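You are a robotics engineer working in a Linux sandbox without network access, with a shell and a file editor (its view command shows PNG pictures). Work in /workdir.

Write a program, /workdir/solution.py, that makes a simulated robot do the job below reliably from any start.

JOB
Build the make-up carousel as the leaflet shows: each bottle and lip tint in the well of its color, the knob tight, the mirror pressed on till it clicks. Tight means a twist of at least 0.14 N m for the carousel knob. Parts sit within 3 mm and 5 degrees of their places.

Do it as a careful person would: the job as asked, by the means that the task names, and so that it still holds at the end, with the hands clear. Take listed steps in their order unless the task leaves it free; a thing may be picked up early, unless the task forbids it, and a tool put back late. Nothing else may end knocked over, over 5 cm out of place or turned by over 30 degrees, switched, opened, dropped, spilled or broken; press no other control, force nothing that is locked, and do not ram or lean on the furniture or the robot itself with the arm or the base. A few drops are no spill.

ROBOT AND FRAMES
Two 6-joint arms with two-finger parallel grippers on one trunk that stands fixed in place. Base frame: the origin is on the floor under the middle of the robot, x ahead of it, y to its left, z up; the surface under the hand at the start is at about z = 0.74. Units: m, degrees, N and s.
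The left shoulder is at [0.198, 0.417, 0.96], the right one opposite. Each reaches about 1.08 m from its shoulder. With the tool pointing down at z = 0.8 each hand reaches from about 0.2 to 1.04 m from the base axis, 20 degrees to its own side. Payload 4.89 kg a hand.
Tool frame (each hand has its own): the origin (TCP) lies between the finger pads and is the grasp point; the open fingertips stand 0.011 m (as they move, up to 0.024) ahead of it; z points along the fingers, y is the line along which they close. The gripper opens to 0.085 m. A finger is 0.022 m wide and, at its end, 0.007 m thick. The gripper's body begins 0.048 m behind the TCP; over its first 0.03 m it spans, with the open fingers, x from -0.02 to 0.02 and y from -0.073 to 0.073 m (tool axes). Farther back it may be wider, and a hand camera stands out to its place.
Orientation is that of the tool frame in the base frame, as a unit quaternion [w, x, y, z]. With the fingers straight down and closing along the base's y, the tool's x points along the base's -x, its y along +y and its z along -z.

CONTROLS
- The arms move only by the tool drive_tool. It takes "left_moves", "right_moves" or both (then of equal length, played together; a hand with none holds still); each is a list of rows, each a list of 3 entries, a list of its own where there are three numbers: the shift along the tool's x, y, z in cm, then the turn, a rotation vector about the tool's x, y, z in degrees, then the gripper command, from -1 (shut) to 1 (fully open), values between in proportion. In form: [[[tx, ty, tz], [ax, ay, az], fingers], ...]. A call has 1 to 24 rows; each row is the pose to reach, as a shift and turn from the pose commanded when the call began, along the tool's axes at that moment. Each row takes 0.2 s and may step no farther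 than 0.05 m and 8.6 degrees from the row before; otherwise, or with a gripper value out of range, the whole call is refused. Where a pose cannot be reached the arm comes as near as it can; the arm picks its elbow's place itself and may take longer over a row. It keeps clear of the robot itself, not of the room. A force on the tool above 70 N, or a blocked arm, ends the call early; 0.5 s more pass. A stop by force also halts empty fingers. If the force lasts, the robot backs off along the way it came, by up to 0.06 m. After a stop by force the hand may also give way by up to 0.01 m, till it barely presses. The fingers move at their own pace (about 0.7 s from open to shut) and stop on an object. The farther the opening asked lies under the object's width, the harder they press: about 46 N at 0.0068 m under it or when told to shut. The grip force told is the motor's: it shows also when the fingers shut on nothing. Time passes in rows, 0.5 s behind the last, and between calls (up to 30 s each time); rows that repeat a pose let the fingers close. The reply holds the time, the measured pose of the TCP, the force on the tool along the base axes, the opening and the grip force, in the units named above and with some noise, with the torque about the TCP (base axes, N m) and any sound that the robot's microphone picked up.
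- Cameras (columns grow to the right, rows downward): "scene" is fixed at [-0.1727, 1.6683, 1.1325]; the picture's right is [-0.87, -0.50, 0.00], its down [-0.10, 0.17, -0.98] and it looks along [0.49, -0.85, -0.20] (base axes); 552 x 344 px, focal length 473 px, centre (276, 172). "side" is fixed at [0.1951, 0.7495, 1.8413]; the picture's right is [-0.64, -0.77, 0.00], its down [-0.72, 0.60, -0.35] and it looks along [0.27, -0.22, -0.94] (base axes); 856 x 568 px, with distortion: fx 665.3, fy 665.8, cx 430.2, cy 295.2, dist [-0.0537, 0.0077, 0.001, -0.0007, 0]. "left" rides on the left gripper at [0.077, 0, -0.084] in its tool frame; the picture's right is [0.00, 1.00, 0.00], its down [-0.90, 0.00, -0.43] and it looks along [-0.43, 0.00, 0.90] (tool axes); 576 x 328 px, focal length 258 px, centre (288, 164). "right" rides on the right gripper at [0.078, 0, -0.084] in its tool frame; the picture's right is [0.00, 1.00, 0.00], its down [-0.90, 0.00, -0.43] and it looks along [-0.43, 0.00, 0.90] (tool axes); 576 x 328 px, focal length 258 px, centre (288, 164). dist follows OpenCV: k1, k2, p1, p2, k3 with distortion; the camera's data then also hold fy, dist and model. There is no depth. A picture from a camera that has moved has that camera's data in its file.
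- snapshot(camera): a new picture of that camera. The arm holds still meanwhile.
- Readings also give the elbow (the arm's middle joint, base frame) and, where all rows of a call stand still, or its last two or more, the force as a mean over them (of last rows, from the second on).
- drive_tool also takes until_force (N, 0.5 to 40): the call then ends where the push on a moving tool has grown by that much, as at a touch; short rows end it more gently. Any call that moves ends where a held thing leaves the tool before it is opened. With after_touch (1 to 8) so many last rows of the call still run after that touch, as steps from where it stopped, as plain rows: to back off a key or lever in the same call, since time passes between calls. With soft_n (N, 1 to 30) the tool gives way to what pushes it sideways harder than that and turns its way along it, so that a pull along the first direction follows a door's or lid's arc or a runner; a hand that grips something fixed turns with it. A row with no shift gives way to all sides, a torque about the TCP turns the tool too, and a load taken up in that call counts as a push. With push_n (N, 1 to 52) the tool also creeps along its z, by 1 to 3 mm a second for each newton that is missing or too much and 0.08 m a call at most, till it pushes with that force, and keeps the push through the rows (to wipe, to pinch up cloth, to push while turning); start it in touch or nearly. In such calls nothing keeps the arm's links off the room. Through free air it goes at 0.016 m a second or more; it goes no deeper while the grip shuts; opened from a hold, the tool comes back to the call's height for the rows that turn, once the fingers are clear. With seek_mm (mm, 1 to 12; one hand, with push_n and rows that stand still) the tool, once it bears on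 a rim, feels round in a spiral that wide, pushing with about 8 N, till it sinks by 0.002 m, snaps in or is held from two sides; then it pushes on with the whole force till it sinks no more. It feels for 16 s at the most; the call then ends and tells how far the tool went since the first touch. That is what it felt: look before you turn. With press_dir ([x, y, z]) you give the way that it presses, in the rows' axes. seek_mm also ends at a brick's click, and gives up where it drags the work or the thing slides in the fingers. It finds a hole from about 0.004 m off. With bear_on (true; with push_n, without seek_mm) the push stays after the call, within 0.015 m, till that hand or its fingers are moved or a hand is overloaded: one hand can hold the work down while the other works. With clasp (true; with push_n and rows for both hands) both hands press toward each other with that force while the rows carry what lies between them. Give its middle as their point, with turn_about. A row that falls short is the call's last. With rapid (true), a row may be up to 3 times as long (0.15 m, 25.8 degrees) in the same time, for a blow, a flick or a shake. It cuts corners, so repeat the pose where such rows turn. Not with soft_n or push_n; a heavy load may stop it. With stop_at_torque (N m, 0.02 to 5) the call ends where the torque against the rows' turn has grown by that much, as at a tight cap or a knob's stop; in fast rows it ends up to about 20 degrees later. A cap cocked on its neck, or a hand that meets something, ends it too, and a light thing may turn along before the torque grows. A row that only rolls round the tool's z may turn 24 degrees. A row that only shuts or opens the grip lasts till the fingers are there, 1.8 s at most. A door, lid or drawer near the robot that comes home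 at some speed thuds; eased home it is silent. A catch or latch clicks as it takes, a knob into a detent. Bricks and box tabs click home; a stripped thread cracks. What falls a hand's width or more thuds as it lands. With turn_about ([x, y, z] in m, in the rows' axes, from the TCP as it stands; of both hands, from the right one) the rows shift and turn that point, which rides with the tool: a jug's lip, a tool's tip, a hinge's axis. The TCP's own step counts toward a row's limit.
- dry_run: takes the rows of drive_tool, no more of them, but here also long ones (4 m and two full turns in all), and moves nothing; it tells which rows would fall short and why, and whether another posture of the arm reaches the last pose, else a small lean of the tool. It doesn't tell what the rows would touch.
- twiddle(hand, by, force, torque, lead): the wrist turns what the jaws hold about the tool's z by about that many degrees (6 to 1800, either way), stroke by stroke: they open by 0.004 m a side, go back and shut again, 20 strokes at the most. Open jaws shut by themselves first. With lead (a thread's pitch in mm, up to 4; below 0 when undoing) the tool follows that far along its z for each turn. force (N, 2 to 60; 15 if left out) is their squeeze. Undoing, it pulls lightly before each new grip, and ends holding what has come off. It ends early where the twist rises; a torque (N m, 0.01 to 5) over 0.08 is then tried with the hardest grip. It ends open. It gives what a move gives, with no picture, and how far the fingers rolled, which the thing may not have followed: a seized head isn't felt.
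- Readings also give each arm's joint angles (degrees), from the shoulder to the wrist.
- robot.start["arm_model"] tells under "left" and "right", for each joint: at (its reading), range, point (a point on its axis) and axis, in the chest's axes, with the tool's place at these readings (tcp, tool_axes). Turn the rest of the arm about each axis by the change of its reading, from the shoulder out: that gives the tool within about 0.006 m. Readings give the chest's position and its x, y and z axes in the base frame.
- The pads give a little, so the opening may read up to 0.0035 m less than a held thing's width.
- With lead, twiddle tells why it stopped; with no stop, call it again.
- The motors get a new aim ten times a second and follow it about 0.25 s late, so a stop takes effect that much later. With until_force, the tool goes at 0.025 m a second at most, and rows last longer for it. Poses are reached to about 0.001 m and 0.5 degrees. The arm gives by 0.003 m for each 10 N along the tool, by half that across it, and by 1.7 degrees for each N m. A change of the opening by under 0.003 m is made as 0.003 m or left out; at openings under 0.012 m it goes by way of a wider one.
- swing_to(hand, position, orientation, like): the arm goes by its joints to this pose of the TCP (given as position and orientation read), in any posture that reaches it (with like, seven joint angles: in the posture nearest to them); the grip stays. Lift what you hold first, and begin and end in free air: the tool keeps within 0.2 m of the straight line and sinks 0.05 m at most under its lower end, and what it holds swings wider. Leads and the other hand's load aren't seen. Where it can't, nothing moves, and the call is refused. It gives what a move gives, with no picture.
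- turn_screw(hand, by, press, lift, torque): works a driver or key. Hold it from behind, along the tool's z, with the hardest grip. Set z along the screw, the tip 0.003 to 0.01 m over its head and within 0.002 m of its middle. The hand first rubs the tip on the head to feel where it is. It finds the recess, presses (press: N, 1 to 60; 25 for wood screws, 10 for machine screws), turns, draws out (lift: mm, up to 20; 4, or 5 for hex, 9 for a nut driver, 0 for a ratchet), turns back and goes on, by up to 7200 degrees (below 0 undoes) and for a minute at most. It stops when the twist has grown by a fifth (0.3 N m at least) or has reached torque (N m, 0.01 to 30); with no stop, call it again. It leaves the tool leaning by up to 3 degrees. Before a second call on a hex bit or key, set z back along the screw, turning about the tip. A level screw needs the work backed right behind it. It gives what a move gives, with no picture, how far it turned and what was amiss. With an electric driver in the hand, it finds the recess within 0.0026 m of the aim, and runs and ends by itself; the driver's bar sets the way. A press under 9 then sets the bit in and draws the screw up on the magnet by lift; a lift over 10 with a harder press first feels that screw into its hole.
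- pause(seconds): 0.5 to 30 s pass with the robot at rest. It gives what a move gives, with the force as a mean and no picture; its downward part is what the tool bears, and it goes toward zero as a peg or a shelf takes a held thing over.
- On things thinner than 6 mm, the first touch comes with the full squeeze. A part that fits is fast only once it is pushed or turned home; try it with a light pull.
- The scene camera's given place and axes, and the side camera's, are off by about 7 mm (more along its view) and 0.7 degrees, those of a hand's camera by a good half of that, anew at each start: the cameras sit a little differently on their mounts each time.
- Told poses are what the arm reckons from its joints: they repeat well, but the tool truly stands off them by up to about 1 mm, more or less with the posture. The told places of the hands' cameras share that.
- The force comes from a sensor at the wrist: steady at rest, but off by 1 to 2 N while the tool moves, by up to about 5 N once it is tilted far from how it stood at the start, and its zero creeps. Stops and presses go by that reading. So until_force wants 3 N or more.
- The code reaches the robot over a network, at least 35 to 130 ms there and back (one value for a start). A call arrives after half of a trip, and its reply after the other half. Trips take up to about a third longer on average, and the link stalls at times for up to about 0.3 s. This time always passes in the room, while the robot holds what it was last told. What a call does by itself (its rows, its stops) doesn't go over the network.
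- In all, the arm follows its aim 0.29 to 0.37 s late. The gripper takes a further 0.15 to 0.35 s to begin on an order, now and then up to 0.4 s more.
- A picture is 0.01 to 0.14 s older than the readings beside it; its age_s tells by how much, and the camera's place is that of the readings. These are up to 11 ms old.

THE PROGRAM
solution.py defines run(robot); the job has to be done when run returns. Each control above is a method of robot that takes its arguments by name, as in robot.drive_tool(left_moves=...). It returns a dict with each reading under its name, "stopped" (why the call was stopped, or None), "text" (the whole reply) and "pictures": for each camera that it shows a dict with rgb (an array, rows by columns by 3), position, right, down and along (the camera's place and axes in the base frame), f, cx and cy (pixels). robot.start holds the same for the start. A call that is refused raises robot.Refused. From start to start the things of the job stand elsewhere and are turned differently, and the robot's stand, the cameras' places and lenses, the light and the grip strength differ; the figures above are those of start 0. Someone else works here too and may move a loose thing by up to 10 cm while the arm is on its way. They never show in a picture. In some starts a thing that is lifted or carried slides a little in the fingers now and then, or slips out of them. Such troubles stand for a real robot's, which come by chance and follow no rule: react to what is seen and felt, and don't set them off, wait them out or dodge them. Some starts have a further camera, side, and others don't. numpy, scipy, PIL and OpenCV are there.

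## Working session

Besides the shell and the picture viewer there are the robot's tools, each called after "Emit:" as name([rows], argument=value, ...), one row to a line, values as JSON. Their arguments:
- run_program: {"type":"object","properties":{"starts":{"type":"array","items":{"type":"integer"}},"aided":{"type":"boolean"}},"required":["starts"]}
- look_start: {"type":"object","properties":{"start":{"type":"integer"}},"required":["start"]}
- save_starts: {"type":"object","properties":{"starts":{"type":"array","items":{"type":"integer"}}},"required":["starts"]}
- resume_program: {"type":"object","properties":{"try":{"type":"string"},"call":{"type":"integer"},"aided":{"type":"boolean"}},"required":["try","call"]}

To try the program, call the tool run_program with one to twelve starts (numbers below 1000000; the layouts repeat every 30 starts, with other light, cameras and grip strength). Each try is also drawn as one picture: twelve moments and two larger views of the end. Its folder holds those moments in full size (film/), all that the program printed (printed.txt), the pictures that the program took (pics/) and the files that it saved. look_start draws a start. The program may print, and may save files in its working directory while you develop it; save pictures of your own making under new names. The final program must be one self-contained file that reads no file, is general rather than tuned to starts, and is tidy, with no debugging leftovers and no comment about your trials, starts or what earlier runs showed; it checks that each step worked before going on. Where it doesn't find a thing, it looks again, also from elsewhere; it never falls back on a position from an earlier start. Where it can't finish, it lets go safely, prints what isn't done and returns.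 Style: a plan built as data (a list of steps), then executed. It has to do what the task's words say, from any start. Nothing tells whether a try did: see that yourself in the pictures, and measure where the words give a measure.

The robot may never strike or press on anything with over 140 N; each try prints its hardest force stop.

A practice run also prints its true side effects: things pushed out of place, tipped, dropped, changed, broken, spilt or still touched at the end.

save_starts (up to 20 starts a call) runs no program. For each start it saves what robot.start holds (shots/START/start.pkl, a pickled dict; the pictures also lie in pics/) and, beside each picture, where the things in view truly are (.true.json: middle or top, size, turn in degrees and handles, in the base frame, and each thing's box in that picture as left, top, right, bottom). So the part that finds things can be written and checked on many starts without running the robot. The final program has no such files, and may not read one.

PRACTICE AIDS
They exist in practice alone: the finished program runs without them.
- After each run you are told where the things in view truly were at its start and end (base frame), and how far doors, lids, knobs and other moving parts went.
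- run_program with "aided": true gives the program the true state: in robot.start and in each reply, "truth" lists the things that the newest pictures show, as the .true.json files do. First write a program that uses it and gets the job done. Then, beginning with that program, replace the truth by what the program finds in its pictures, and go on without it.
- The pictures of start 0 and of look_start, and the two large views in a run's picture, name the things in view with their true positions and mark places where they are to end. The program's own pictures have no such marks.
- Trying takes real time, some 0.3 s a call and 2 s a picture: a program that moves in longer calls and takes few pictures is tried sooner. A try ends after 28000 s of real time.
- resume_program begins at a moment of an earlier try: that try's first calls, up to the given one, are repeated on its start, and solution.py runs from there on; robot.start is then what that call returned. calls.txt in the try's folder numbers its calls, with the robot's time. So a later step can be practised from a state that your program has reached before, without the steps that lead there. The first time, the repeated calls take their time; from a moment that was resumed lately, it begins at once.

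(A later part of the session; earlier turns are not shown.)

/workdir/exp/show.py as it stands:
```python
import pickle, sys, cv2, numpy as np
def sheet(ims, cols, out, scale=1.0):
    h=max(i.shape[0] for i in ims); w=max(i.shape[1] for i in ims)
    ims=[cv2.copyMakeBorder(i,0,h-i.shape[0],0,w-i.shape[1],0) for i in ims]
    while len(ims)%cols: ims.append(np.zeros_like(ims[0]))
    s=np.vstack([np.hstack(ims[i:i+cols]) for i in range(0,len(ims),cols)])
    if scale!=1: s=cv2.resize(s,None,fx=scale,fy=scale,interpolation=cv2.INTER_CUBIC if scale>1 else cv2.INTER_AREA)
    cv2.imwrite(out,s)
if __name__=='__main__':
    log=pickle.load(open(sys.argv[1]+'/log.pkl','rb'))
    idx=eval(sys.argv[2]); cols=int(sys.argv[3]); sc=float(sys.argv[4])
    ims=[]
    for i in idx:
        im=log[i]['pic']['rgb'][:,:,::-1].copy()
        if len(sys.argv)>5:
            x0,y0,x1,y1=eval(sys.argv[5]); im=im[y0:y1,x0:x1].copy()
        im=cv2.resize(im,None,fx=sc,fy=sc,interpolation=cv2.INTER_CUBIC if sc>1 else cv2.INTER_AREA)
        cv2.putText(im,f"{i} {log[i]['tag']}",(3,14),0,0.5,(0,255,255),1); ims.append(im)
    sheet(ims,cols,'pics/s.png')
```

```bash
cd /workdir; cat src/d_fit.py
```

```text
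# ---------------------------------------------------------------------------
# Pictures, and fitting a part's edges to them
# ---------------------------------------------------------------------------

EDGE_CHANNELS = np.array([[0.30, 0.45, 0.15], [0.70, -0.70, 0.0], [-0.30, -0.30, 0.60]], np.float32)
FAINT_EDGE = 2.0
DIRECTIONS = 12


TRAY_HUE = np.array([0.08, 0.23])

# Each paint against the tray, in logarithms: the corners of its patch of hues (red and blue
# over green), the spread about that patch, and its range of brightness.
PAINTS = {
    "tray": ([(0.0, -0.04), (0.0, 0.02)], 0.04, (-0.9, 0.4)),
    "wood": ([(0.02, -0.37), (0.11, -0.56)], 0.035, (-0.4, 0.7)),
    "shade": ([(0.0, -0.12), (0.0, 0.04)], 0.05, (-1.6, -0.4)),
    "marble": ([(-0.06, -0.20), (-0.05, -0.27)], 0.04, (0.15, 1.2)),
    "cream": ([(-0.03, -0.29), (0.01, -0.37)], 0.04, (-0.2, 0.9)),
    "steel": ([(-0.08, -0.20), (-0.04, -0.34)], 0.04, (-0.6, 1.2)),
    "iron": ([(-0.04, -0.10), (-0.05, -0.33)], 0.04, (-1.1, -0.3)),
    "black": ([(-0.03, -0.08), (-0.04, -0.30)], 0.07, (-2.5, -0.55)),
    "rose": ([(0.19, -0.21), (0.27, -0.25)], 0.05, (-0.7, 0.7)),
    "gold": ([(0.17, -0.3), (0.26, -0.6), (0.32, -1.2), (0.2, -1.1), (0.0, -0.7), (-0.04, -0.48), (0.14, -0.5)],
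             0.035, (-1.1, 1.0)),
    "red": ([(0.85, -0.2), (1.9, -0.2), (1.9, 0.05), (0.95, 0.0)], 0.09, (-1.6, -0.1)),
    "teal": ([(-0.50, -0.18), (-2.00, -0.24)], 0.12, (-1.4, 0.4)),
    "yellow": ([(0.14, -1.00), (0.13, -2.30)], 0.09, (-0.8, 0.5)),
    "blue": ([(-0.17, 0.30), (-0.55, 0.80)], 0.11, (-1.5, 0.3)),
    "pink": ([(0.45, 0.00), (0.78, 0.10)], 0.08, (-0.6, 0.7)),
    "orange": ([(0.55, -0.75), (0.70, -1.40)], 0.11, (-0.8, 0.5)),
    "purple": ([(0.38, 0.35), (0.70, 0.85)], 0.11, (-1.4, 0.4)),
    "brown": ([(0.33, -0.27), (0.47, -0.38), (0.52, -0.6), (0.36, -0.55)], 0.04, (-1.7, -0.2)),
}


@functools.cache
def hue_chart(name):
    """How much each hue, in hundredths from -2.5 on, looks like the paint."""
    corners, spread, _ = PAINTS[name]
    outside = np.ones((500, 500), np.uint8)
    cv2.fillPoly(outside, [np.round((np.array(corners) + 2.5) * 100).astype(np.int32)], 0)
    return np.exp(-0.5 * (cv2.distanceTransform(outside, cv2.DIST_L2, 5) / (100 * spread)) ** 2)


class Camera:
    """A hand's camera: its lens, and as they are learnt, its place on the tool and the tray's colour in it."""

    def __init__(self, picture, tool):
        axes = np.array([picture["right"], picture["down"], picture["along"]]).T
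        self.given = tool.inverse @ Pose(picture["position"], Rotation.from_matrix(axes).as_matrix())
        self.error = Pose()
        self.focal = picture["f"]
        self.centre = np.array([picture["cx"], picture["cy"]]) - 0.5
        self.size = np.array(np.shape(picture["rgb"])[1::-1])
        self.tray_colour = np.append(TRAY_HUE, 4.7)
        self.calibrated = False


class Sight:
    """What a hand's camera has before it, with the tool in some pose."""

    def __init__(self, device, tool, opening, load=None, grip=None):
        self.device, self.tool, self.load = device, tool, load
        self.focal, self.centre, self.size = device.focal, device.centre, device.size
        self.hand = [(tool, gripper_pieces(opening))] + ([(tool @ grip, load.shape.pieces)] if load else [])

    @property
    def camera(self):
        return self.tool @ self.device.given @ self.device.error

    def project(self, points):
        local = self.camera.inverse @ points
        return self.centre + self.focal * local[..., :2] / np.maximum(local[..., 2:], 1e-4)

    def rays(self, pixels):
        plane = (np.asarray(pixels, float) - self.centre) / self.focal
        return np.concatenate([plane, np.ones_like(plane[..., :1])], -1) @ self.camera.R.T

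    def contains(self, pixels, border=4):
        return ((pixels > border) & (pixels < self.size - 1 - border)).all(-1)


class View(Sight):
    """A sight with its picture."""

    def __init__(self, rgb, *sight):
        super().__init__(*sight)
        rgb = cv2.GaussianBlur(np.asarray(rgb, np.float32), (0, 0), 0.7)
        self.channels = rgb @ EDGE_CHANNELS.T
        logs = np.log(rgb + 6)
        colour = np.dstack([logs[..., [0, 2]] - logs[..., 1:2], np.log(rgb.mean(2) + 6)])
        on_tray = (np.linalg.norm(colour[..., :2] - TRAY_HUE, axis=2) < 0.1) & (colour[..., 2] > 3.9)
        if on_tray.mean() > 0.05:
            self.device.tray_colour = np.median(colour[on_tray], 0)
        self.colour = colour - self.device.tray_colour.astype(np.float32)
        self.paints = {}

    def paint(self, name):
        """How much each pixel looks like the paint, from 0 to 1."""
        if name not in self.paints:
            hue = cv2.remap(hue_chart(name), (self.colour[..., :2] + 2.5) * 100, None, cv2.INTER_LINEAR)
            beyond = self.colour[..., 2] - np.clip(self.colour[..., 2], *PAINTS[name][2])
            self.paints[name] = hue * np.exp(-0.5 * (beyond / 0.15) ** 2)
            if name == "gold":
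                self.paints[name] *= 1 - self.paint("wood")
        return self.paints[name]

    def edge_maps(self):
        """Thinned and blurred edges, one map for each direction, stacked below one another."""
        gx, gy = (cv2.Sobel(self.channels, -1, *order, ksize=3, scale=0.125) for order in ((1, 0), (0, 1)))
        xx, xy, yy = (gx * gx).sum(2), (gx * gy).sum(2), (gy * gy).sum(2)
        angle = 0.5 * np.arctan2(2 * xy, xx - yy)
        strength = np.sqrt(np.hypot(2 * xy, xx - yy))
        here = np.stack(np.meshgrid(*(np.arange(n, dtype=np.float32) for n in self.size)), -1)
        across = np.dstack([np.cos(angle), np.sin(angle)])
        beside = [cv2.remap(strength, here + side * across, None, cv2.INTER_LINEAR) for side in (-1, 1)]
        crest = (strength >= np.maximum(*beside)) * np.clip((strength - 0.4 * FAINT_EDGE) / (1.6 * FAINT_EDGE), 0, 1)
        off = [np.abs(wrap(np.degrees(angle) - 180 * k / DIRECTIONS, 180)) for k in range(DIRECTIONS)]
        maps = np.vstack([crest * np.clip((30 - each) / 15, 0, 1) for each in off]).astype(np.float32)
        return np.minimum(cv2.GaussianBlur(maps, (0, 0), 0.9) * 2.6, 1.0)

    def edge_support(self, pixels, normals):
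        """How well an edge of the right direction passes through each pixel, from 0 to 1."""
        direction = np.round(np.arctan2(normals[..., 1], normals[..., 0]) * DIRECTIONS / np.pi) % DIRECTIONS
        return sample(self.edge_maps, pixels + direction[..., None] * [0, self.size[1]])

    def pixels_around(self, thing, count):
        """A grid of about count by count pixels over the thing."""
        corners = self.project(thing.pose @ thing.shape.cloud[::5])
        low, high = np.maximum(corners.min(0) - 3, 1), np.minimum(corners.max(0) + 3, self.size - 2)
        step = max(1.0, np.sqrt(np.maximum(high - low, 0).prod()) / count)
        return np.stack(np.meshgrid(*(np.arange(a, b, step) for a, b in zip(low, high))), -1).reshape(-1, 2)

    def uncovered(self, things=()):
        """A mask of the pixels that neither the hand, its load nor these things cover."""
        mask = np.ones(self.size[::-1], np.float32)
        for pose, pieces in self.hand + [thing.placed for thing in things]:
            for piece in Solids((pose, pieces)).pieces:
                local = (self.camera.inverse @ pose) @ piece.corners(MM)
                if local[:, 2].min() > 0.005:
                    corners = self.centre + self.focal * local[:, :2] / local[:, 2:]
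                    cv2.fillConvexPoly(mask, cv2.convexHull(corners.round().astype(np.int32)), 0.0)
        return mask


def sample(image, pixels):
    """The image's values at fractional pixel positions."""
    flat = np.asarray(pixels, np.float32).reshape(-1, 2)
    grid = np.pad(flat, ((0, -len(flat) % 256 if len(flat) else 256), (0, 0))).reshape(-1, 256, 2)
    values = cv2.remap(image, grid, None, cv2.INTER_LINEAR, borderMode=cv2.BORDER_REPLICATE)
    channels = image.shape[2:]
    return values.reshape(-1, *channels)[:len(flat)].reshape(*np.shape(pixels)[:-1], *channels)


def piece_edges(piece, eye, spacing):
    """Points and directions along a piece's marked edges, in its own frame, seen from eye."""
    def line(start, end):
        count = max(2, int(np.linalg.norm(end - start) / spacing))
        shares = (np.arange(count)[:, None] + 0.5) / count
        return start + (end - start) * shares, np.tile(unit(end - start), (count, 1))

    if not piece.round:
        for index in [i for i, name in enumerate("xyz") if name in piece.edges]:
            for signs in itertools.product((-1, 1), repeat=2):
                yield line(*(piece.half * np.insert(signs, index, end) for end in (-1, 1)))
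        return
    radius, height = piece.half[0], piece.half[2]
    angles = np.linspace(0, 2 * np.pi, max(12, int(2 * np.pi * radius / spacing)), endpoint=False)
    ring = np.stack([np.cos(angles), np.sin(angles), 0 * angles], 1)
    for name, level in (("t", height), ("b", -height)):
        if name in piece.edges:
            yield ring * radius + UP * level, ring[:, [1, 0, 2]] * [-1, 1, 0]
    away = np.hypot(eye[0], eye[1])
    if "s" in piece.edges and away > 1.2 * radius:
        for side in (-1, 1):
            rim = toward(bearing_of(eye) + side * np.degrees(np.arccos(radius / away))) * radius
            yield line(rim - UP * height, rim + UP * height)


@dataclass
class Outline:
    """The edge points of a part that a view should show."""
    points: np.ndarray
    pixels: np.ndarray
    normals: np.ndarray
    share: float


def in_the_way(view, thing, others):
    """The gripper and those of the other placed parts that may hide some of the thing."""
    eye, middle = view.camera.p, thing.middle
    line = middle - eye
    near = view.hand[:1 if view.load and view.load.kind == thing.kind else 2]
    for pose, pieces in others:
        along = np.clip((pose.p - eye) @ line / (line @ line), 0.0, 1.0)
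        if np.linalg.norm(eye + along * line - pose.p) < thing.shape.extent + extent_of(pieces):
            near.append((pose, pieces))
    return Solids(*near)


def outline(view, thing, others=(), step=3.0):
    eye, pose = view.camera.p, thing.pose
    distance = np.linalg.norm(thing.middle - eye)
    if not view.contains(view.project(thing.middle), -view.focal * thing.shape.extent / distance):
        return Outline(np.zeros((0, 3)), np.zeros((0, 2)), np.zeros((0, 2)), 0.0)
    points, directions = [np.zeros((0, 3))], [np.zeros((0, 3))]
    for piece in thing.shape.pieces:
        frame = pose @ piece.pose
        for where, along in piece_edges(piece, frame.inverse @ eye, step * distance / view.focal):
            points.append(frame @ where)
            directions.append(along @ frame.R.T)
    points, directions = np.vstack(points), np.vstack(directions)
    facing = Solids(thing.placed).cast(eye, points - eye, -0.12 * MM)[0] > 0.999
    points, directions = points[facing], directions[facing]
    pixels = view.project(points)
    along = view.project(points + directions * MM) - pixels
    free = in_the_way(view, thing, others).cast(eye, points - eye, 0.6 * MM)[0] > 0.985
    keep = view.contains(pixels) & free
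    return Outline(points[keep], pixels[keep], unit(along[keep])[:, ::-1] * [1, -1],
                   keep.sum() / max(1, len(keep)))


def edge_strength(view, pixels, normals):
    """How sharply the picture changes across the normals, less what it changes along them."""
    def change(way):
        step = sample(view.channels, pixels + way) - sample(view.channels, pixels - way)
        return np.linalg.norm(step, axis=-1) / 1.4

    return np.maximum(change(0.7 * normals) - 0.5 * change(0.7 * normals[..., ::-1] * [1, -1]), 0)


def nearest_edges(view, pixels, normals, reach):
    """For each outline point the offset to the picture's edge, and a weight for it."""
    offsets = np.arange(-reach - 0.5, reach + 0.75, 0.5)
    normals = normals[:, None]
    strength = edge_strength(view, pixels[:, None] + offsets[:, None] * normals, normals)
    before, here, after = strength[:, :-2], strength[:, 1:-1], strength[:, 2:]
    merit = np.where((here >= before) & (here > after) & (here > FAINT_EDGE),
                     np.sqrt(here) * np.exp(-(offsets[1:-1] / reach) ** 2), 0.0)
    best = np.arange(len(merit)), merit.argmax(1)
    bend = np.minimum(before[best] - 2 * here[best] + after[best], -1e-6)
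    offset = offsets[1:-1][best[1]] + 0.25 * np.clip((before[best] - after[best]) / bend, -2, 2)
    return offset, np.where(merit[best] > 0, np.minimum(here[best] / 8.0, 1.0), 0.0)


def best_shift(view, edges, reach):
    """The shift in pixels that lays the whole outline best on the picture's edges."""
    ticks = np.arange(-reach, reach + 0.5)
    shifts = np.stack(np.meshgrid(ticks, ticks), -1).reshape(-1, 2)
    merit = view.edge_support(edges.pixels + shifts[:, None], edges.normals).mean(1)
    return shifts[(merit * (1 - 0.1 * (shifts ** 2).sum(1) / reach ** 2)).argmax()]


def edge_equations(view, pose, edges, reach, shift):
    """Offsets to the picture's edges, their weights, and how they change with part and camera."""
    offset, weight = nearest_edges(view, edges.pixels + shift, edges.normals, reach)
    weight = weight / (1 + (offset / (0.35 * reach)) ** 2) ** 2
    camera = view.camera
    local = camera.inverse @ edges.points
    depth = local[:, 2:]
    slope = view.focal / depth * np.hstack(
        [edges.normals, -(edges.normals * local[:, :2]).sum(1, keepdims=True) / depth])
    world, degree = slope @ camera.R.T, np.pi / 180
    by_part = np.hstack([world, np.cross(edges.points - pose.p, world) * degree])
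    by_camera = -np.hstack([slope, np.cross(local, slope) * degree])
    return offset + edges.normals @ shift, weight, by_part, by_camera


class Tie:
    """How far a part may lie off a pose: in mm along and in degrees about a frame's axes."""

    def __init__(self, pose, shifts, turns, frame=None):
        frame = frame or Pose(pose.p)
        lever = np.cross(np.eye(3), frame.p - pose.p).T * np.pi / 180
        change = np.block([[frame.R.T, frame.R.T @ lever], [np.zeros((3, 3)), frame.R.T]])
        change /= np.append(np.multiply(shifts, MM), turns)[:, None]
        self.pose, self.stiffness = Pose(pose.p, pose.R), change.T @ change

    def pull(self, pose):
        return self.stiffness @ np.append(self.pose.p - pose.p, turn_of(self.pose.R @ pose.R.T))


def fit(things, ties, views, others=(), search=0, reaches=(3, 2, 1.5, 1.5), mount_tie=None):
    """Moves the things, and with a tie for it the camera's mount, till their edges fit the views.

    With search, two rounds first look that many pixels around for each outline as a whole.
    """
    device, size = views[0].device, 6 * len(things) + 6
    for wide, reach in [(search, 2.5), (search // 2, 2.5)][:2 * bool(search)] + [(0, r) for r in reaches]:
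        normal, right = np.zeros((size, size)), np.zeros(size)
        for index, (thing, tie) in enumerate(zip(things, ties)):
            own = np.arange(6) + 6 * index
            both = np.append(own, np.arange(size - 6, size))
            normal[np.ix_(own, own)] += tie.stiffness
            right[own] += tie.pull(thing.pose)
            around = [other.placed for other in [*things, *others] if other is not thing]
            for view in views:
                edges = outline(view, thing, around)
                if len(edges.points) < 10 or (wide and edges.share < 0.5):
                    continue
                shift = best_shift(view, edges, wide) if wide else np.zeros(2)
                offset, weight, *slopes = edge_equations(view, thing.pose, edges, reach, shift)
                slopes = np.hstack(slopes)
                normal[np.ix_(both, both)] += slopes.T @ (slopes * weight[:, None])
                right[both] += slopes.T @ (weight * offset)
        if mount_tie:
            normal[-6:, -6:] += mount_tie.stiffness
            right[-6:] += mount_tie.pull(device.error)
            steps = np.linalg.solve(normal, right).reshape(-1, 6)
            device.error = device.error @ Pose(steps[-1, :3], turn(*steps[-1, 3:]))
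        else:
            steps = np.linalg.solve(normal[:-6, :-6], right[:-6]).reshape(-1, 6)
        for thing, step in zip(things, steps):
            thing.pose = Pose(thing.pose.p + step[:3], turn(*step[3:]) @ thing.pose.R)
```

```bash
cd /workdir; cat src/h_search.py; cat exp/lib.py; cat exp/ov.py; cat lg; cat exp/plan.py
```

```text
# ---------------------------------------------------------------------------
# Finding the tray and the parts in pictures
# ---------------------------------------------------------------------------

SEARCH_PITCH = 3 * MM
TRAY_BORDER = 5.5 * MM
FOUND, SURE = 0.48, 0.68


def painted(views, points, paint):
    """The mean over the views of a paint at these points, and how many views show each."""
    total, count = np.zeros((2, *points.shape[:-1]))
    for view in views:
        pixels = view.project(points)
        shown = view.contains(pixels) & (sample(view.uncovered(), pixels) > 0.99)
        total += shown * sample(view.paint(paint), pixels)
        count += shown
    return total / np.maximum(count, 1), count


def largest_patch(mask, least):
    labels, count = ndimage.label(ndimage.binary_opening(mask, iterations=3))
    sizes = np.bincount(labels.ravel())[1:]
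    return labels == sizes.argmax() + 1 if count and sizes.max() > least else None


def find_tray(views, level):
    """The tray's frame (y away from the robot) and half sizes, and whether all of it was seen."""
    pitch = 0.003
    grid = level_grid(Pose([0.7, 0.0, level], turn(z=20)), (0.8, 1.2), pitch)
    purple, seen = painted(views, grid, "tray")
    region = largest_patch(purple > 0.45, 0.01 / pitch ** 2)
    if region is None:
        return None
    centre, size, angle = cv2.minAreaRect(grid[region][:, :2].astype(np.float32))
    if size[0] < size[1]:
        size, angle = size[::-1], angle + 90
    if toward(angle + 90)[:2] @ centre < 0:
        angle += 180
    tray, half = Pose([*centre, level], turn(z=angle)), np.array(size) / 2 + TRAY_BORDER
    around = (np.abs((tray.inverse @ grid)[..., :2]) < half + 0.02).all(-1)
    return tray, half, (seen[around] > 0).mean() > 0.95


def find_leaflet(scene, views):
    """The ends of the leaflet's lower edge; if it isn't seen, all the room behind the tray."""
    pitch, (half_length, half_depth) = 0.003, scene.tray_half
    behind = scene.tray @ Pose([0.0, half_depth + 0.14, -TRAY_THICKNESS])
    grid = level_grid(behind, (half_length + 0.1, 0.13), pitch)
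    white = ndimage.binary_closing(painted(views, grid, "steel")[0] > 0.55, iterations=3)
    region = largest_patch(white, 0.008 / pitch ** 2)
    if region is not None:
        hull = cv2.convexHull((behind.inverse @ grid[region])[:, :2].astype(np.float32))
        corners = np.pad(cv2.approxPolyDP(hull, 0.008, True)[:, 0], ((0, 0), (0, 1)))
        left, right = max(zip(corners, np.roll(corners, -1, 0)), key=lambda side: side[1][0] - side[0][0])
        if right[0] - left[0] > 0.3:
            return behind @ np.array([left + 0.02 * unit(left - right), right + 0.02 * unit(right - left)])
    return behind @ np.array([[-half_length, -0.12, 0.0], [half_length, -0.12, 0.0]])


@functools.cache
def probes(kind):
    """Points just inside the part, which have their piece's paint, and just outside, which don't."""
    shape, groups = SHAPES[kind], {}
    for piece in shape.pieces:
        if piece.paint:
            skin = piece.pose.inverse @ surface_points([piece], 5 * MM)
            inside = piece.pose @ (skin * np.maximum(1 - 2 * MM / piece.half, 0.0))
            outside = piece.pose @ (skin * (1 + 5 * MM / piece.half))
            outside = outside[Solids((Pose(), shape.pieces)).distance(outside) > 3 * MM]
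            groups.setdefault((piece.paint, 1.0), []).extend(inside)
            groups.setdefault((piece.paint, -0.5), []).extend(outside)
    chance = np.random.default_rng(0)
    return {key: chance.permutation(points)[:40] for key, points in groups.items() if points}


class PaintVolume:
    """How strongly the views agree on a paint at each place over the table."""

    def __init__(self, scene, views, known, region=None):
        centre, half = region or (scene.tray.p, scene.tray_half + (0.14, 0.12))
        self.scene, self.views = scene, views
        self.grid = level_grid(Pose(centre, scene.tray.R), half, SEARCH_PITCH)
        self.grid[..., 2] = scene.ground(self.grid)
        self.masks = [view.uncovered(known) for view in views]
        self.layers = {}
        table = sum(painted(views, self.grid, paint)[0] for paint in ("tray", "wood")) > 0.6
        self.on_table = ndimage.binary_fill_holes(
            ndimage.distance_transform_edt(~ndimage.binary_opening(table, iterations=3)) < 9)
        if scene.leaflet.n:
            self.on_table &= KDTree(scene.leaflet.data[:, :2]).query(self.grid[..., :2])[0] > 0.012

    def layer(self, paint, index):
        if (paint, index) not in self.layers:
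            points = (self.grid + UP * index * SEARCH_PITCH).astype(np.float32)
            total, count = np.zeros((2, *points.shape[:2]), np.float32)
            for view, mask in zip(self.views, self.masks):
                pixels = view.project(points).astype(np.float32)
                shown = cv2.remap(mask, pixels, None, cv2.INTER_NEAREST)
                total += shown * cv2.remap(view.paint(paint), pixels, None, cv2.INTER_LINEAR)
                count += shown
            self.layers[paint, index] = np.pad((total / (count + 0.3)) ** 1.3, 40)
        return self.layers[paint, index]

    def match(self, kind, stance):
        """For each place of the grid, how well the part in that stance explains the paints."""
        rows, columns = self.grid.shape[:2]
        merits = {paint: np.zeros((rows, columns), np.float32) for paint, _ in probes(kind)}
        for (paint, sign), points in probes(kind).items():
            cells = np.round((stance @ points) / SEARCH_PITCH).astype(int)
            cells = cells[(cells[:, 2] >= 0) & (cells[:, 2] < 26)] + (40, 40, 0)
            for x, y, z in cells:
                merits[paint] += self.layer(paint, z)[y:y + rows, x:x + columns] * np.float32(sign / len(cells))
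        floors = [np.maximum(merit, 0) + (0.01 if paint in BOTTLES + TINTS else 0.1) for paint, merit in merits.items()]
        return np.prod(floors, 0) ** (1 / len(floors)) * self.on_table

    def seeds(self, kind, stance, count):
        """The likeliest places of the part in one stance, each with its poses for all turns."""
        shape = SHAPES[kind]
        period = shape.symmetry if stance.tilt < 1 else 180 if shape.flips and stance.tilt > 89 else 360
        stances = [Pose(R=turn(z=yaw)) @ stance for yaw in np.arange(0, max(period, 1), 10)]
        merits = np.array([self.match(kind, each) for each in stances])
        best = merits.max(0)
        peaks = np.argwhere((best == ndimage.maximum_filter(best, 7)) & (best > max(0.12, 0.4 * best.max())))
        for y, x in sorted(peaks, key=lambda peak: -best[tuple(peak)])[:count]:
            top, left = max(0, y - 4), max(0, x - 4)
            near = merits[:, top:y + 5, left:x + 5]
            spots = [np.unravel_index(each.argmax(), each.shape) for each in near]
            order = np.argsort(-near.max((1, 2)))[:36 if shape.shiny else 4]
            yield [Pose(self.grid[top + spots[k][0], left + spots[k][1]], self.scene.tray.R) @ stances[k]
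                   for k in order]


def agreement(thing, views, others, shifts=np.zeros((1, 3))):
    """How well the pictures bear out the thing's edges and paints, from 0 to 1, for each shift."""
    around = [other.placed for other in others if other is not thing]
    solids = Solids(thing.placed)
    supports, paints, spills = [], {}, [np.zeros((len(shifts), 1))]
    for view in views:
        edges = outline(view, thing, around, 3.0 if len(shifts) == 1 else 4.5)
        if len(edges.points) < 8 or edges.share < 0.25:
            continue
        moves = (view.project(thing.middle + shifts) - view.project(thing.middle))[:, None]
        supports.append(view.edge_support(edges.pixels + moves, edges.normals))
        inner = view.pixels_around(thing, 12)
        pixels = np.vstack([inner, edges.pixels + 2.5 * edges.normals, edges.pixels - 2.5 * edges.normals])
        depth, index = solids.cast(view.camera.p, view.rays(pixels))
        shown = depth < in_the_way(view, thing, around).cast(view.camera.p, view.rays(pixels), MM)[0]
        hit, count = np.isfinite(depth)[len(inner):], len(edges.pixels)
        spilt = ~hit & np.roll(hit, count)
        names = np.array([piece.paint for piece in solids.pieces])[index]
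        for name in set(names[shown]) - {""}:
            paints.setdefault(name, []).append(sample(view.paint(name), pixels[shown & (names == name)] + moves))
            beside = pixels[len(inner):][spilt & (np.roll(names[len(inner):], count) == name)]
            spills.append(sample(view.paint(name), beside + moves))
    if not paints:
        return np.zeros(len(shifts))
    paints = [np.hstack(values) for values in paints.values()]
    colour = np.average([values.mean(1) for values in paints], 0, [values.shape[1] ** 0.5 for values in paints])
    colour = np.minimum(colour / 0.7, 1.0) * (1 - 0.6 * np.hstack(spills).mean(1))
    return np.hstack(supports).mean(1) ** 0.7 * colour ** 0.5


def by_score(thing):
    return thing.score


def shift_grid(reach, pitch, heights):
    ticks = np.arange(-reach, reach + pitch / 2, pitch)
    return np.stack(np.meshgrid(ticks, ticks, heights), -1).reshape(-1, 3) * MM


def shifted(thing, views, others, shifts):
    scores = agreement(thing, views, others, shifts)
    return Thing(thing.kind, thing.pose.moved(shifts[scores.argmax()]), scores.max())


def fitted(thing, views, others):
    thing = Thing(thing.kind, thing.pose)
    fit([thing], [resting_tie(thing, views)], views, others, reaches=(2.5, 2, 2, 1.5))
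    thing.score = agreement(thing, views, others)[0]
    return thing


def best_of(kind, poses, views, others):
    """The thing that fits the views best, starting from about these poses."""
    deep = len(views) > 2
    coarse = shift_grid(7.5, 1.5, np.arange(-8, 9, 4) if deep else [0])
    fine = shift_grid(4.5, 0.75, np.arange(-6, 7, 1.5) if deep else [0])
    trials = sorted((shifted(Thing(kind, pose), views, others, coarse) for pose in poses), key=by_score)[-3:]
    if trials[-1].score < 0.25:
        return trials[-1]
    best = max((fitted(thing, views, others) for thing in trials), key=by_score)
    for _ in range(2):
        other = shifted(best, views, others, fine)
        if best.pose.gap(other.pose)[0] < 0.8 * MM:
            break
        best = max(best, fitted(other, views, others), key=by_score)
    return best


def best_spin(thing, views, others, spins):
    """The thing as the views show it to be turned about its axis, if it is a tier."""
    trials = [Thing(thing.kind, thing.pose @ Pose(R=turn(z=spin)))
              for spin in (spins if thing.shape.symmetry == 360 else [0])]
    for trial in trials:
        trial.score = agreement(trial, views, others)[0]
    return max(trials, key=by_score)


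def overlap(a, b):
    """Whether two things take up much of the same room."""
    small, large = sorted((a, b), key=lambda thing: thing.shape.extent)
    if np.linalg.norm(a.middle - b.middle) > a.shape.extent + b.shape.extent:
        return False
    return (Solids(large.placed).distance(small.pose @ small.shape.cloud[::3]) < 1.5 * MM).mean() > 0.25


def resting_tie(thing, views):
    """A resting part's freedom in a fit: several views may also tell its height and a lean."""
    if thing.pose.tilt < 2:
        upright = Pose(thing.pose.p, turn_onto(thing.pose.axis, UP) @ thing.pose.R)
        return Tie(upright, (6, 6, 3 if len(views) > 2 else 0.7), (0.05, 0.05, 10), Pose(thing.middle))
    if len(views) > 2:
        return Tie(thing.pose, (6, 6, 3), (5, 5, 10), Pose(thing.middle))
    return Tie(thing.pose, (6, 6, 0.7), (0.3, 0.3, 10), Pose(thing.middle))


def search(scene, views, kinds, known, region=None, least=FOUND):
    """The things of these kinds that the views show beside the known ones, and their stands."""
    volume, found = PaintVolume(scene, views, known, region), []
    candidates = {kind: [] for kind in kinds}
    for kind, things in candidates.items():
        forms = [f"{kind} on {STANDS[kind][0]}", kind] if kind in STANDS else [kind]
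        for form, stance in [(form, stance) for form in forms for stance in SHAPES[form].stances()]:
            for poses in volume.seeds(form, stance, kinds.count(kind) + 3):
                if sum(thing.score > SURE for thing in things) >= kinds.count(kind):
                    break
                if not any(overlap(Thing(form, poses[0]), other) for other in known):
                    things.append(best_of(form, poses, views, known))
    wanted = list(kinds)
    ranked = sorted(((kind, thing) for kind, things in candidates.items() for thing in things),
                    key=lambda pair: -pair[1].score - 0.05 * (pair[0] != pair[1].kind))
    for kind, thing in ranked:
        if kind in wanted and thing.score > 0.7 * least and not any(overlap(thing, other) for other in found):
            wanted.remove(kind)
            found.append(thing)
    for index, thing in enumerate(found if len(found) > 1 else []):
        found[index] = best_of(thing.kind, [thing.pose], views, known + found[:index] + found[index + 1:])
    return [part for thing in found if thing.score > least for part in off_stand(thing)]


def off_stand(thing):
    kind, _, stand = thing.kind.partition(" on ")
    if not stand:
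        return [thing]
    return [Thing(kind, thing.pose @ Pose(UP * STANDS[kind][1]), thing.score), Thing(stand, thing.pose)]


import pickle,sys,glob,json,time
for f in sorted(glob.glob('/workdir/src/*.py')): exec(compile(open(f).read(),f,'exec'))
from show import sheet
class FakeRobot:
    class Refused(Exception): pass
    def __init__(s,n): s.start=pickle.load(open(f'/workdir/shots/{n%30}/start.pkl','rb'))
def truth(s): return json.load(open(f'/workdir/shots/{s%30}/pics/000_scene.true.json'))['things']
def runlog(s): return pickle.load(open(sorted(glob.glob(f'/workdir/runs/0*_start{s}/log.pkl'))[-1],'rb'))
def views_of(log,mounts=None):
    mounts=mounts or {'left':Pose(),'right':Pose()}; V=[]
    for l in log:
        v=View(l['pic'],Camera(mounts[l['cam']]),Pose(l['p'],l['R']),l['w']); v.tag=l['tag']; v.cam=l['cam']; v.raw=l['pic']['rgb']; V.append(v)
    return V
def pic_log(run):
    out=[]
    for f in sorted(glob.glob(run+'/pics/*.png')):
        n,cam=f.split('/')[-1][:-4].split('_')
        if n=='000' or cam not in('left','right'): continue
        pic=json.load(open(f[:-4]+'.json')); pic['rgb']=cv2.imread(f)[:,:,::-1].copy()
        ax=Rotation.from_matrix(np.array([pic['right'],pic['down'],pic['along']]).T).as_matrix()
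        tool=Pose(pic['position'],ax)@CAMERA_ON_TOOL.inverse
        out.append(dict(cam=cam,pic=pic,p=tool.p,R=tool.R,w=0.085,tag=''))
    return out
def survey_log(s):
    run=sorted(glob.glob(f'/workdir/runs/00[78]_start{s}'))[-1]; L=pic_log(run)
    k=0
    for l in L:
        if l['pic']['position'][2]>1.22: l['tag']='wide'
        else: l['tag']='survey' if k<8 else 'calib'; k+=1
    return L
STARTS=[0,2,4,5,6,7,8,9,10,12,13,15,16,17,25]
def scene_of(V):
    sc=Scene(); sc.set_tray(*find_tray([v for v in V if v.cam=='left'],sc.level)[:2]); sc.set_leaflet(*find_leaflet(sc,[v for v in V if v.cam=='left'])); return sc
def ortho(V,frame,half,pitch,z=0.0):
    g=level_grid(frame.raised(z),half,pitch); acc=np.zeros(g.shape); W=np.zeros(g.shape[:2])
    for v in V:
        px=v.project(g); w=v.contains(px)*(sample(v.uncovered(),px)>0.99)*unit(v.camera.p-g)[...,2]**60+1e-30
        b=w>W; acc[b]=sample(v.raw.astype(np.float32),px)[b]; W[b]=w[b]
    return acc[::-1,:,::-1].astype(np.uint8).copy()
NAMES={'carousel foot':'foot','turntable bearing':'bearing','large carousel tier':'large tier','carousel divider':'divider','carousel spacer':'spacer','small carousel tier':'small tier'}
def kind_of(n): return NAMES.get(n) or n.split()[0]+(' bottle' if 'lacquer' in n else ' tint')
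def true_things(T,upright=True):
    out=[]
    for t in T:
        k=kind_of(t['name'])
        if upright and t['tilt']>2: continue
        out.append(Thing(k,Pose([*t['centre'][:2],t['foot_top_z'][0]],turn(z=t['yaw']))))
    return out
def overlay(v,things,S=2,colour=(0,255,0)):
    im=cv2.resize(v.raw[:,:,::-1],None,fx=S,fy=S,interpolation=cv2.INTER_CUBIC)
    for t in things:
        e=outline(v,t,[o.placed for o in things if o is not t])
        for p in (e.pixels+0.5)*S-0.5: cv2.circle(im,(int(p[0]*16),int(p[1]*16)),12,colour,-1,cv2.LINE_AA,4)
    return im
def calibrated(s):
    p,R,T=pickle.load(open('/workdir/pics/cal.pkl','rb'))[s]
    V=views_of(survey_log(s),{'left':Pose(p,R),'right':Pose()})
    return V,[Thing(k,Pose(a,b)) for k,a,b in T]
def detected(s):
    p,R,T=pickle.load(open(f'/workdir/pics/det{s}.pkl','rb'))
    V=views_of(survey_log(s),{'left':Pose(p,R),'right':Pose()})
    return V,[Thing(k,Pose(a,b),c) for k,a,b,c in T]
def crop(v,t,others=(),S=None,size=150,draw=True,pad=1.3):
    c=v.project(t.middle); half=pad*v.focal*t.shape.extent/(v.camera.inverse@t.middle)[2]; S=size/2/half
    M=np.array([[S,0,(half-c[0])*S],[0,S,(half-c[1])*S]])
    im=cv2.warpAffine((255*(v.raw[:,:,::-1]/255.)**0.8).astype(np.uint8),M,(size,size),flags=cv2.INTER_CUBIC)
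    if draw:
        e=outline(v,t,[o.placed for o in others if o is not t])
        for p in e.pixels@M[:,:2].T+M[:,2]: cv2.circle(im,(int(p[0]*16),int(p[1]*16)),12,(0,255,0),-1,cv2.LINE_AA,4)
    return im
def crops(V,t,T=(),n=4,**k):
    ok=[v for v in V if v.contains(v.project(t.middle),12) and (v.camera.inverse@t.middle)[2]>0 and outline(v,t).share>0.6]
    ok=sorted(ok,key=lambda v:np.linalg.norm(v.camera.p-t.middle))[:n]
    ims=[crop(v,t,T,**k) for v in ok]; sz=k.get('size',150)
    return ims+[np.zeros((sz,sz,3),np.uint8)]*(n-len(ims))
def mm(v,n=1): return np.round(np.asarray(v,float)*1000,n).tolist()
def builder_at(run,name):
    """A Builder without a robot, in a saved state."""
    run=sorted(glob.glob('/workdir/runs/'+run+'*'))[0]; S=pickle.load(open(f'{run}/{name}.pkl','rb'))
    b=Builder(FakeRobot(int(run.split('start')[-1]))); sc=b.scene
    sc.things=[Thing(k,Pose(*p),s) for k,p,s,h in S['things']]
    for t,x in zip(sc.things,S['things']): t.host=None if x[3] is None else sc.things[x[3]]
    sc.set_tray(Pose(*S['tray'][0]),S['tray'][1]); sc.leaflet=KDTree(S['leaflet'])
    for h,(m,c,cal,asked,load,grip,pose,w) in zip(b.hands,S['hands']):
        h.camera.given,h.camera.error,h.camera.tray_colour,h.camera.calibrated,h.asked=Pose(*m[0]),Pose(*m[1]),c,cal,asked
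        h.load,h.grip,h.pose,h.opening=None if load is None else sc.things[load],grip and Pose(*grip),Pose(*pose),w
    return b
# usage: ov.py run "[pic numbers]" cols scale [crop x0,y0,x1,y1] [nodraw]
from lib import *
def load_state(run,n):
    S=pickle.load(open(f'/workdir/runs/{run}/st/{n:03d}.pkl','rb'))
    T=[Thing(k,Pose(*p),s) for k,p,s,h in S['things']]
    for t,x in zip(T,S['things']): t.host=None if x[3] is None else T[x[3]]
    m,c,cal,asked,load,grip,pose,w=S['hands'][S['side']=='right']
    fs=[f for f in sorted(glob.glob(f'/workdir/runs/{run}/pics/*.png')) if f.endswith(('left.png','right.png')) and '/000_' not in f]
    f=fs[n-1+len(fs)-len(glob.glob(f'/workdir/runs/{run}/st/*.pkl'))]
    pic=json.load(open(f[:-4]+'.json')); pic['rgb']=cv2.imread(f)[:,:,::-1].copy()
    cam=Camera(pic,Pose(*pose)); cam.given,cam.error,cam.tray_colour=Pose(*m[0]),Pose(*m[1]),c
    v=View(pic['rgb'],cam,Pose(*pose),w,None if load is None else T[load],grip and Pose(*grip)); v.raw=pic['rgb']
    return v,T,S
if __name__=='__main__':
    run=glob.glob('/workdir/runs/'+sys.argv[1]+'*')[0].split('/')[-1]; sc=float(sys.argv[4]); ims=[]
    for n in eval(sys.argv[2]):
        v,T,S=load_state(run,n); v.raw=(255*(v.raw/255.)**0.8).astype(np.uint8)
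        im=overlay(v,[] if len(sys.argv)>6 else T,sc)
        if len(sys.argv)>5 and sys.argv[5]!='-':
            x0,y0,x1,y1=(np.array(eval(sys.argv[5]))*sc).astype(int); im=im[y0:y1,x0:x1].copy()
        cv2.putText(im,str(n),(3,14),0,0.5,(0,255,255),1); ims.append(im)
    sheet(ims,int(sys.argv[3]),'/workdir/pics/a.png')
#!/bin/sh
# usage: lg [run prefix] -> compact log
cat $(ls -d /workdir/runs/${1}* | tail -1)/log.txt | sed "s/np.float64(\([0-9.]\{4\}\)[0-9]*)/\1/; s/{'until_force': /uf/; s/} z/ z/; s/, /,/g; s/stopped in row/r/; s/-0\.0,/0,/g; s/-0\.0\]/0]/g; s/\b0\.0\b/0/g; s/^ *//; s/ drive / /" | grep -v pause | cut -c1-${2:-220}
# planner timing on saved states: plan.py run cp step [topple kinds]
from lib import *
def show(tr):
    g=tr.grasp
    return '%s c%.0f/%.0f world %.0f/%.0f tip %s gaps %.0f/%.0f goal t%.0f'%(tr.hand.side,tr.cost,g.cost,np.degrees(np.arccos(np.clip(-(tr.source@g.tool).axis[2],-1,1))),np.degrees(np.arccos(np.clip(-(tr.goal@g.tool).axis[2],-1,1))),mm(g.tool@(UP*tip_reach(g.width)),0),(tr.opening-g.width)*500,(tr.release-g.width)*500,tr.goal.tilt)
def simulate(b,step,log):
    for k in range(5):
        t0=time.time(); th=min(b.scene.loose(step.kind),key=lambda e:(e.pose.tilt<2 if k else 0,flat_distance(e.pose.p,b.hands[0].arm.base)))
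        if getattr(b,'first',None) and b.first.kind==step.kind and b.first.host is None: th=b.first
        tr=b.direct(step,th)
        if tr:
            log.append((tr.cost,time.time()-t0,'%s t%.0f: %s %.1fs'%(th.kind,th.pose.tilt,show(tr),time.time()-t0))); th.pose=tr.goal.raised(-step.spare*MM); th.host=b.scene.one(step.host); return True
        for o,tr in b.ways_on(step,th):
            log.append((999,time.time()-t0,'STAGE %s t%.0f: %s %.1fs'%(o.kind,o.pose.tilt,show(tr),time.time()-t0))); o.pose=b.scene.at_rest(tr.goal); break
        else:
            log.append((999,time.time()-t0,'NONE %s t%.0f %.1fs'%(th.kind,th.pose.tilt,time.time()-t0))); break
    th.pose=step.seat(b.scene); th.host=b.scene.one(step.host); return False
if __name__=='__main__':
    for run in sys.argv[1].split(','):
        b=builder_at(run,'cp00'); log=[]; t0=time.time()
        for step in PLAN:
            if b.scene.loose(step.kind): simulate(b,step,log)
        print(run,'%.0fs'%(time.time()-t0)); print('\n'.join(' '+l for c,t,l in log if c>=float(sys.argv[2]) or t>8))
```

```bash
cd /workdir; ./lg 030_start5 170 | head -120
```

```text
CP 0 call 57 t=92 cpu=38 pic=18 bearing
seen bearing 0.84 [0.43,0.36,0.05] [0,0,0] t0
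take #67 bearing left c43 lean 37 world 38/37 tip [6.0,3.0,8.0] gap 6
seen bearing 0.85 [-0.03,-0.14,-1.02] [0,0,0] t0
seen bearing 0.79 [0.02,-0.18,0.04] [0,0,0] t0
#77 uf7.0 z=775.4 F=[1.2,-0.4,0] w=59.2 | 
seen bearing 0.74 [-0.06,-0.04,0.23] [0,0,0] t0
load p26 0.64 [0.19,-0.16,0.2] [0,0,0] w47.6 TRUE [0,-1.0,0] t0/0
load p29 0.56 [0.07,-0.03,0.09] [0,0,0] w47.6 TRUE [0,0,-1.0] t0/0
host foot 0.86 [-0.46,-0.03,0.51] [0,0,0]
#91 uf5.0 z=938.5 F=[0.8,0.2,-0.8] w=47.6 | 
load p30 0.58 [-0.01,-0.13,0] [0,0,0] w47.6 TRUE [0,0,-1.0] t0/0
host foot 0.87 [-0.02,-0.01,0.02] [0,0,0]
#94 uf3.5 z=928.1 F=[0.3,-0.1,-1.0] w=47.6 | 
#95 uf5.0 z=920.6 F=[0.4,0,0.9] w=47.6 | r 4: TOUCH
#96 uf3.5 z=920.7 F=[0.8,-0.1,0.9] w=47.6 | r 4: TOUCH
> bearing touch 127.5
#97 uf40.0 z=896.7 F=[-1.7,-0.4,25.2] w=44.1 | 
#98 uf15.7 z=859.0 F=[-1.5,1.5,1.2] w=9.9 | r 13: the held thing left the tool; the commanded pose is now the measured one
> bearing pressed 65.8
> seated bearing 0 [-7.5,-7.5,0] 20.0
> seated2 bearing 0.2 [0,0,-8.0] 12.0
CP 1 call 121 t=180 cpu=43 pic=37 large tier
take #121 large tier left c15 lean 38 world 38/38 tip [-3.0,6.0,19.0] gap 6
seen large tier 0.80 [-0.21,-0.22,0] [0.2,0.1,0] t0
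seen large tier 0.81 [-0.06,-0.05,0.17] [0,0,0] t0
#130 uf7.0 z=788.9 F=[0.7,0,-0.3] w=37.7 | 
seen large tier 0.79 [-0.01,0.03,-0.14] [0,0,0] t0
load p42 0.76 [0.04,-0.06,0.09] [-0.1,0.1,-0.5] w24.9 TRUE [0,0,-1.0] t0/0
load p43 0.71 [0.15,0.03,0] [0.1,0.1,-0.1] w24.9 TRUE [0,0,-1.0] t1/0
host foot 0 [0,0,0] [0,0,0]
> Trying again: the carousel is no longer where it was.
#143 uf5.0 z=789.7 F=[0.3,0,-2.6] w=24.9 | 
#144 uf3.0 z=786.2 F=[0.5,-0.1,0.3] w=24.9 | r 8: TOUCH
take #166 large tier left c15 lean 37 world 38/38 tip [-3.0,6.0,19.0] gap 6
seen large tier 0.80 [0.34,-0.57,0.69] [0.1,0,0.1] t0
seen large tier 0.80 [-0.13,0.21,0.02] [0,0,0] t0
#175 uf7.0 z=788.4 F=[0.4,0.7,-0.3] w=37.1 | 
seen large tier 0.79 [-0.04,0.05,-0.04] [0.1,0,0] t0
load p54 0.75 [-0.13,-0.05,-0.08] [0.2,0.1,-0.1] w24.9 TRUE [0,0,-1.0] t0/0
load p55 0.7 [0.14,0.03,-0.04] [0,0.1,-0.1] w24.9 TRUE [0,0,-1.0] t1/0
host foot 0 [0,0,0] [0,0,0]
> Trying again: the carousel is no longer where it was.
#188 uf5.0 z=789.6 F=[0.5,0.5,-2.6] w=24.9 | 
#189 uf3.0 z=785.6 F=[0.3,0.3,-0.4] w=24.9 | r 8: TOUCH
take #211 large tier left c15 lean 38 world 38/38 tip [-3.0,6.0,19.0] gap 6
seen large tier 0.81 [-0.11,-0.26,-0.32] [0.1,0,0.1] t0
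seen large tier 0.81 [0,0.02,0.04] [0,0,0] t0
#220 uf7.0 z=788.5 F=[0.3,0.4,-0.1] w=37.1 | 
seen large tier 0.81 [-0.01,-0.02,0.09] [0.1,-0.1,0] t0
load p66 0.75 [-0.32,-0.06,-0.24] [0.2,-0.2,-0.2] w24.9 TRUE [-1.0,0,0] t0/0
load p67 0.7 [0.04,-0.02,-0.05] [0.1,0,-0.1] w24.9 TRUE [0,0,0] t0/0
host foot 0 [0,0,0] [0,0,0]
#230 uf5.0 z=950.9 F=[0.2,0.5,-2.1] w=24.9 | 
load p68 0.7 [0.03,-0.01,-0.05] [0,0,0] w24.9 TRUE [0,0,-1.0] t0/0
host foot 0 [0,0,0] [0,0,0]
#233 uf3.5 z=941.1 F=[0.1,0.6,-2.1] w=24.9 | 
#234 uf5.0 z=939.7 F=[-0.5,0.5,-2.9] w=24.9 | r 3: TOUCH
#235 uf3.5 z=936.2 F=[0.7,0.3,0.2] w=24.9 | r 8: TOUCH
> large tier touch 121.1
#236 uf40.0 z=912.7 F=[-1.8,2.8,24.9] w=24.1 | 
#237 uf15.3 z=872.3 F=[0.4,2.0,24.5] w=24.1 | 
#238 uf15.7 z=832.6 F=[2.0,1.6,24.8] w=24.1 | 
#239 uf15.3 z=814.5 F=[0.7,2.1,26.5] w=24.1 | 
#240 uf13.7 z=814.3 F=[0,2.7,29.6] w=24.1 | 
#241 uf10.5 z=814.1 F=[-0.1,3.0,33.4] w=24.1 | 
#242 uf6.80 z=814.1 F=[-0.2,3.2,37.0] w=24.1 | 
#243 uf3.20 z=814.1 F=[-0.7,0.8,0] w=24.1 | r 2: TOUCH
> large tier pressed -1.0
> seated large tier 0.59 [0.2,-0.9,1.3] 30.3
> seated2 large tier 0.57 [0.1,-0.8,0.5] 29.5
CP 5 call 260 t=373 cpu=66 pic=74 divider
take #260 divider left c2 lean 8 world 8/7 tip [0,0,23.0] gap 6
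seen divider 0.79 [-0.01,-0.49,-0.14] [-0.1,0,-0.7] t0
seen divider 0.77 [0.18,-0.04,-0.39] [0,0,0.2] t0
#269 uf7.0 z=797.0 F=[0.4,0.2,-0.3] w=15.7 | 
seen divider 0.75 [-0.01,-0.02,-0.03] [0,0,0] t0
load p79 0.83 [0,-0.01,-0.01] [0,0,-0.1] w4.1 TRUE [0,0,1.0] t0/0
load p80 0.74 [-0.01,0.05,-0.01] [0,0,0.2] w4.1 TRUE [0,0,1.0] t0/0
host large tier 0.89 [-0.46,-0.43,-0.23] [-1.0,0,-7.5]
load p81 0.74 [-0.01,-0.04,-0.01] [0,0,0.2] w4.1 TRUE [-1.0,-1.0,0] t0/0
host large tier 0.89 [0.08,-0.01,-0.13] [0,0,0]
#281 uf5.0 z=845.6 F=[0.2,0.2,0] w=4.1 | 
load p82 0.83 [-0.01,0.08,-0.01] [-0.1,0,-0.4] w4.1 TRUE [0,-1.0,0] t0/0
host large tier 0.88 [0,0.04,0.04] [0,0,0]
#284 uf3.5 z=836.3 F=[-0.2,0.1,-0.2] w=4.1 | 
#285 uf3.5 z=829.2 F=[0.4,0.4,0.6] w=4.1 | r 12: TOUCH
> divider touch -0.8
> seated divider 0.62 [0.4,-0.2,-1.0] 33.6
CP 9 call 293 t=415 cpu=70 pic=85 blue bottle
take #293 blue bottle left c0 lean 0 world 0/0 tip [0,0,35.0] gap 6
seen blue bottle 0.84 [-0.33,0.03,0.38] [0,0,0] t0
seen blue bottle 0.85 [0.17,-0.07,-0.28] [0,0,0] t0
#302 uf7.0 z=809.3 F=[0.1,0.2,-0.2] w=28.1 | 
seen blue bottle 0.84 [-0.01,0.03,0.23] [0,0,0] t0
load p90 0.75 [-0.04,-0.05,-0.06] [0,0,0] w16.5 TRUE [0,0,0] t0/0
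load p91 0.61 [0.05,0.09,0.05] [0,0,0] w16.5 TRUE [-1.0,0,1.0] t0/0
host large tier 0.84 [0.18,-0.1,0.2] [0,0,-0.1]
#311 uf5.0 z=855.9 F=[0.2,0.2,-0.5] w=16.5 | 
load p92 0.6 [0.05,-0.11,0] [0,0,0] w16.5 TRUE [0,-1.0,1.0] t0/0
host large tier 0.84 [-0.11,0.14,0.02] [0,0,0]
#314 uf3.5 z=847.1 F=[0.2,0.2,-0.6] w=16.5 | 
#315 uf3.5 z=839.8 F=[0.3,0,0.9] w=16.5 | r 11: TOUCH
> blue bottle touch -1.5
> seated blue bottle 0.74 [0.4,-0.1,-0.6] 33.7
CP 10 call 323 t=452 cpu=73 pic=95 spacer
seen spacer 0.78 [0.51,0.14,0.3] [0,0,0.3] t90
take #332 spacer left c21 lean -60 world 30/60 tip [0,-7.0,28.0] gap 6
seen spacer 0.76 [-0.26,0.49,0.43] [-0.4,-0.1,-0.7] t90
seen spacer 0.74 [-0.15,-0.31,-0.01] [0.1,-0.3,0.3] t90
#341 uf7.0 z=767.3 F=[0.4,0.2,-0.2] w=38.0 | 
seen spacer 0.73 [-0.03,-0.2,-0.36] [0.1,-0.2,0.3] t91
load p103 0.76 [0.13,0.23,0.18] [-0.2,0,-0.3] w24.1 TRUE [0,0,0] t90/91
load p104 0.69 [0.02,-0.04,0.02] [0,0,0] w24.1 TRUE [0,0,-1.0] t1/0
host large tier 0 [0,0,0] [0,0,0]
#352 uf5.0 z=952.2 F=[-0.5,2.7,-1.2] w=24.1 | 
load p105 0.68 [0.02,0.12,0] [-0.1,0,0.1] w24.1 TRUE [0,0,0] t1/0
host large tier 0 [0,0,0] [0,0,0]
#355 uf3.5 z=943.5 F=[-0.6,2.6,-1.4] w=24.1 | 
#356 uf5.0 z=933.6 F=[-0.5,2.7,-1.6] w=24.1 | r 4: TOUCH
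```

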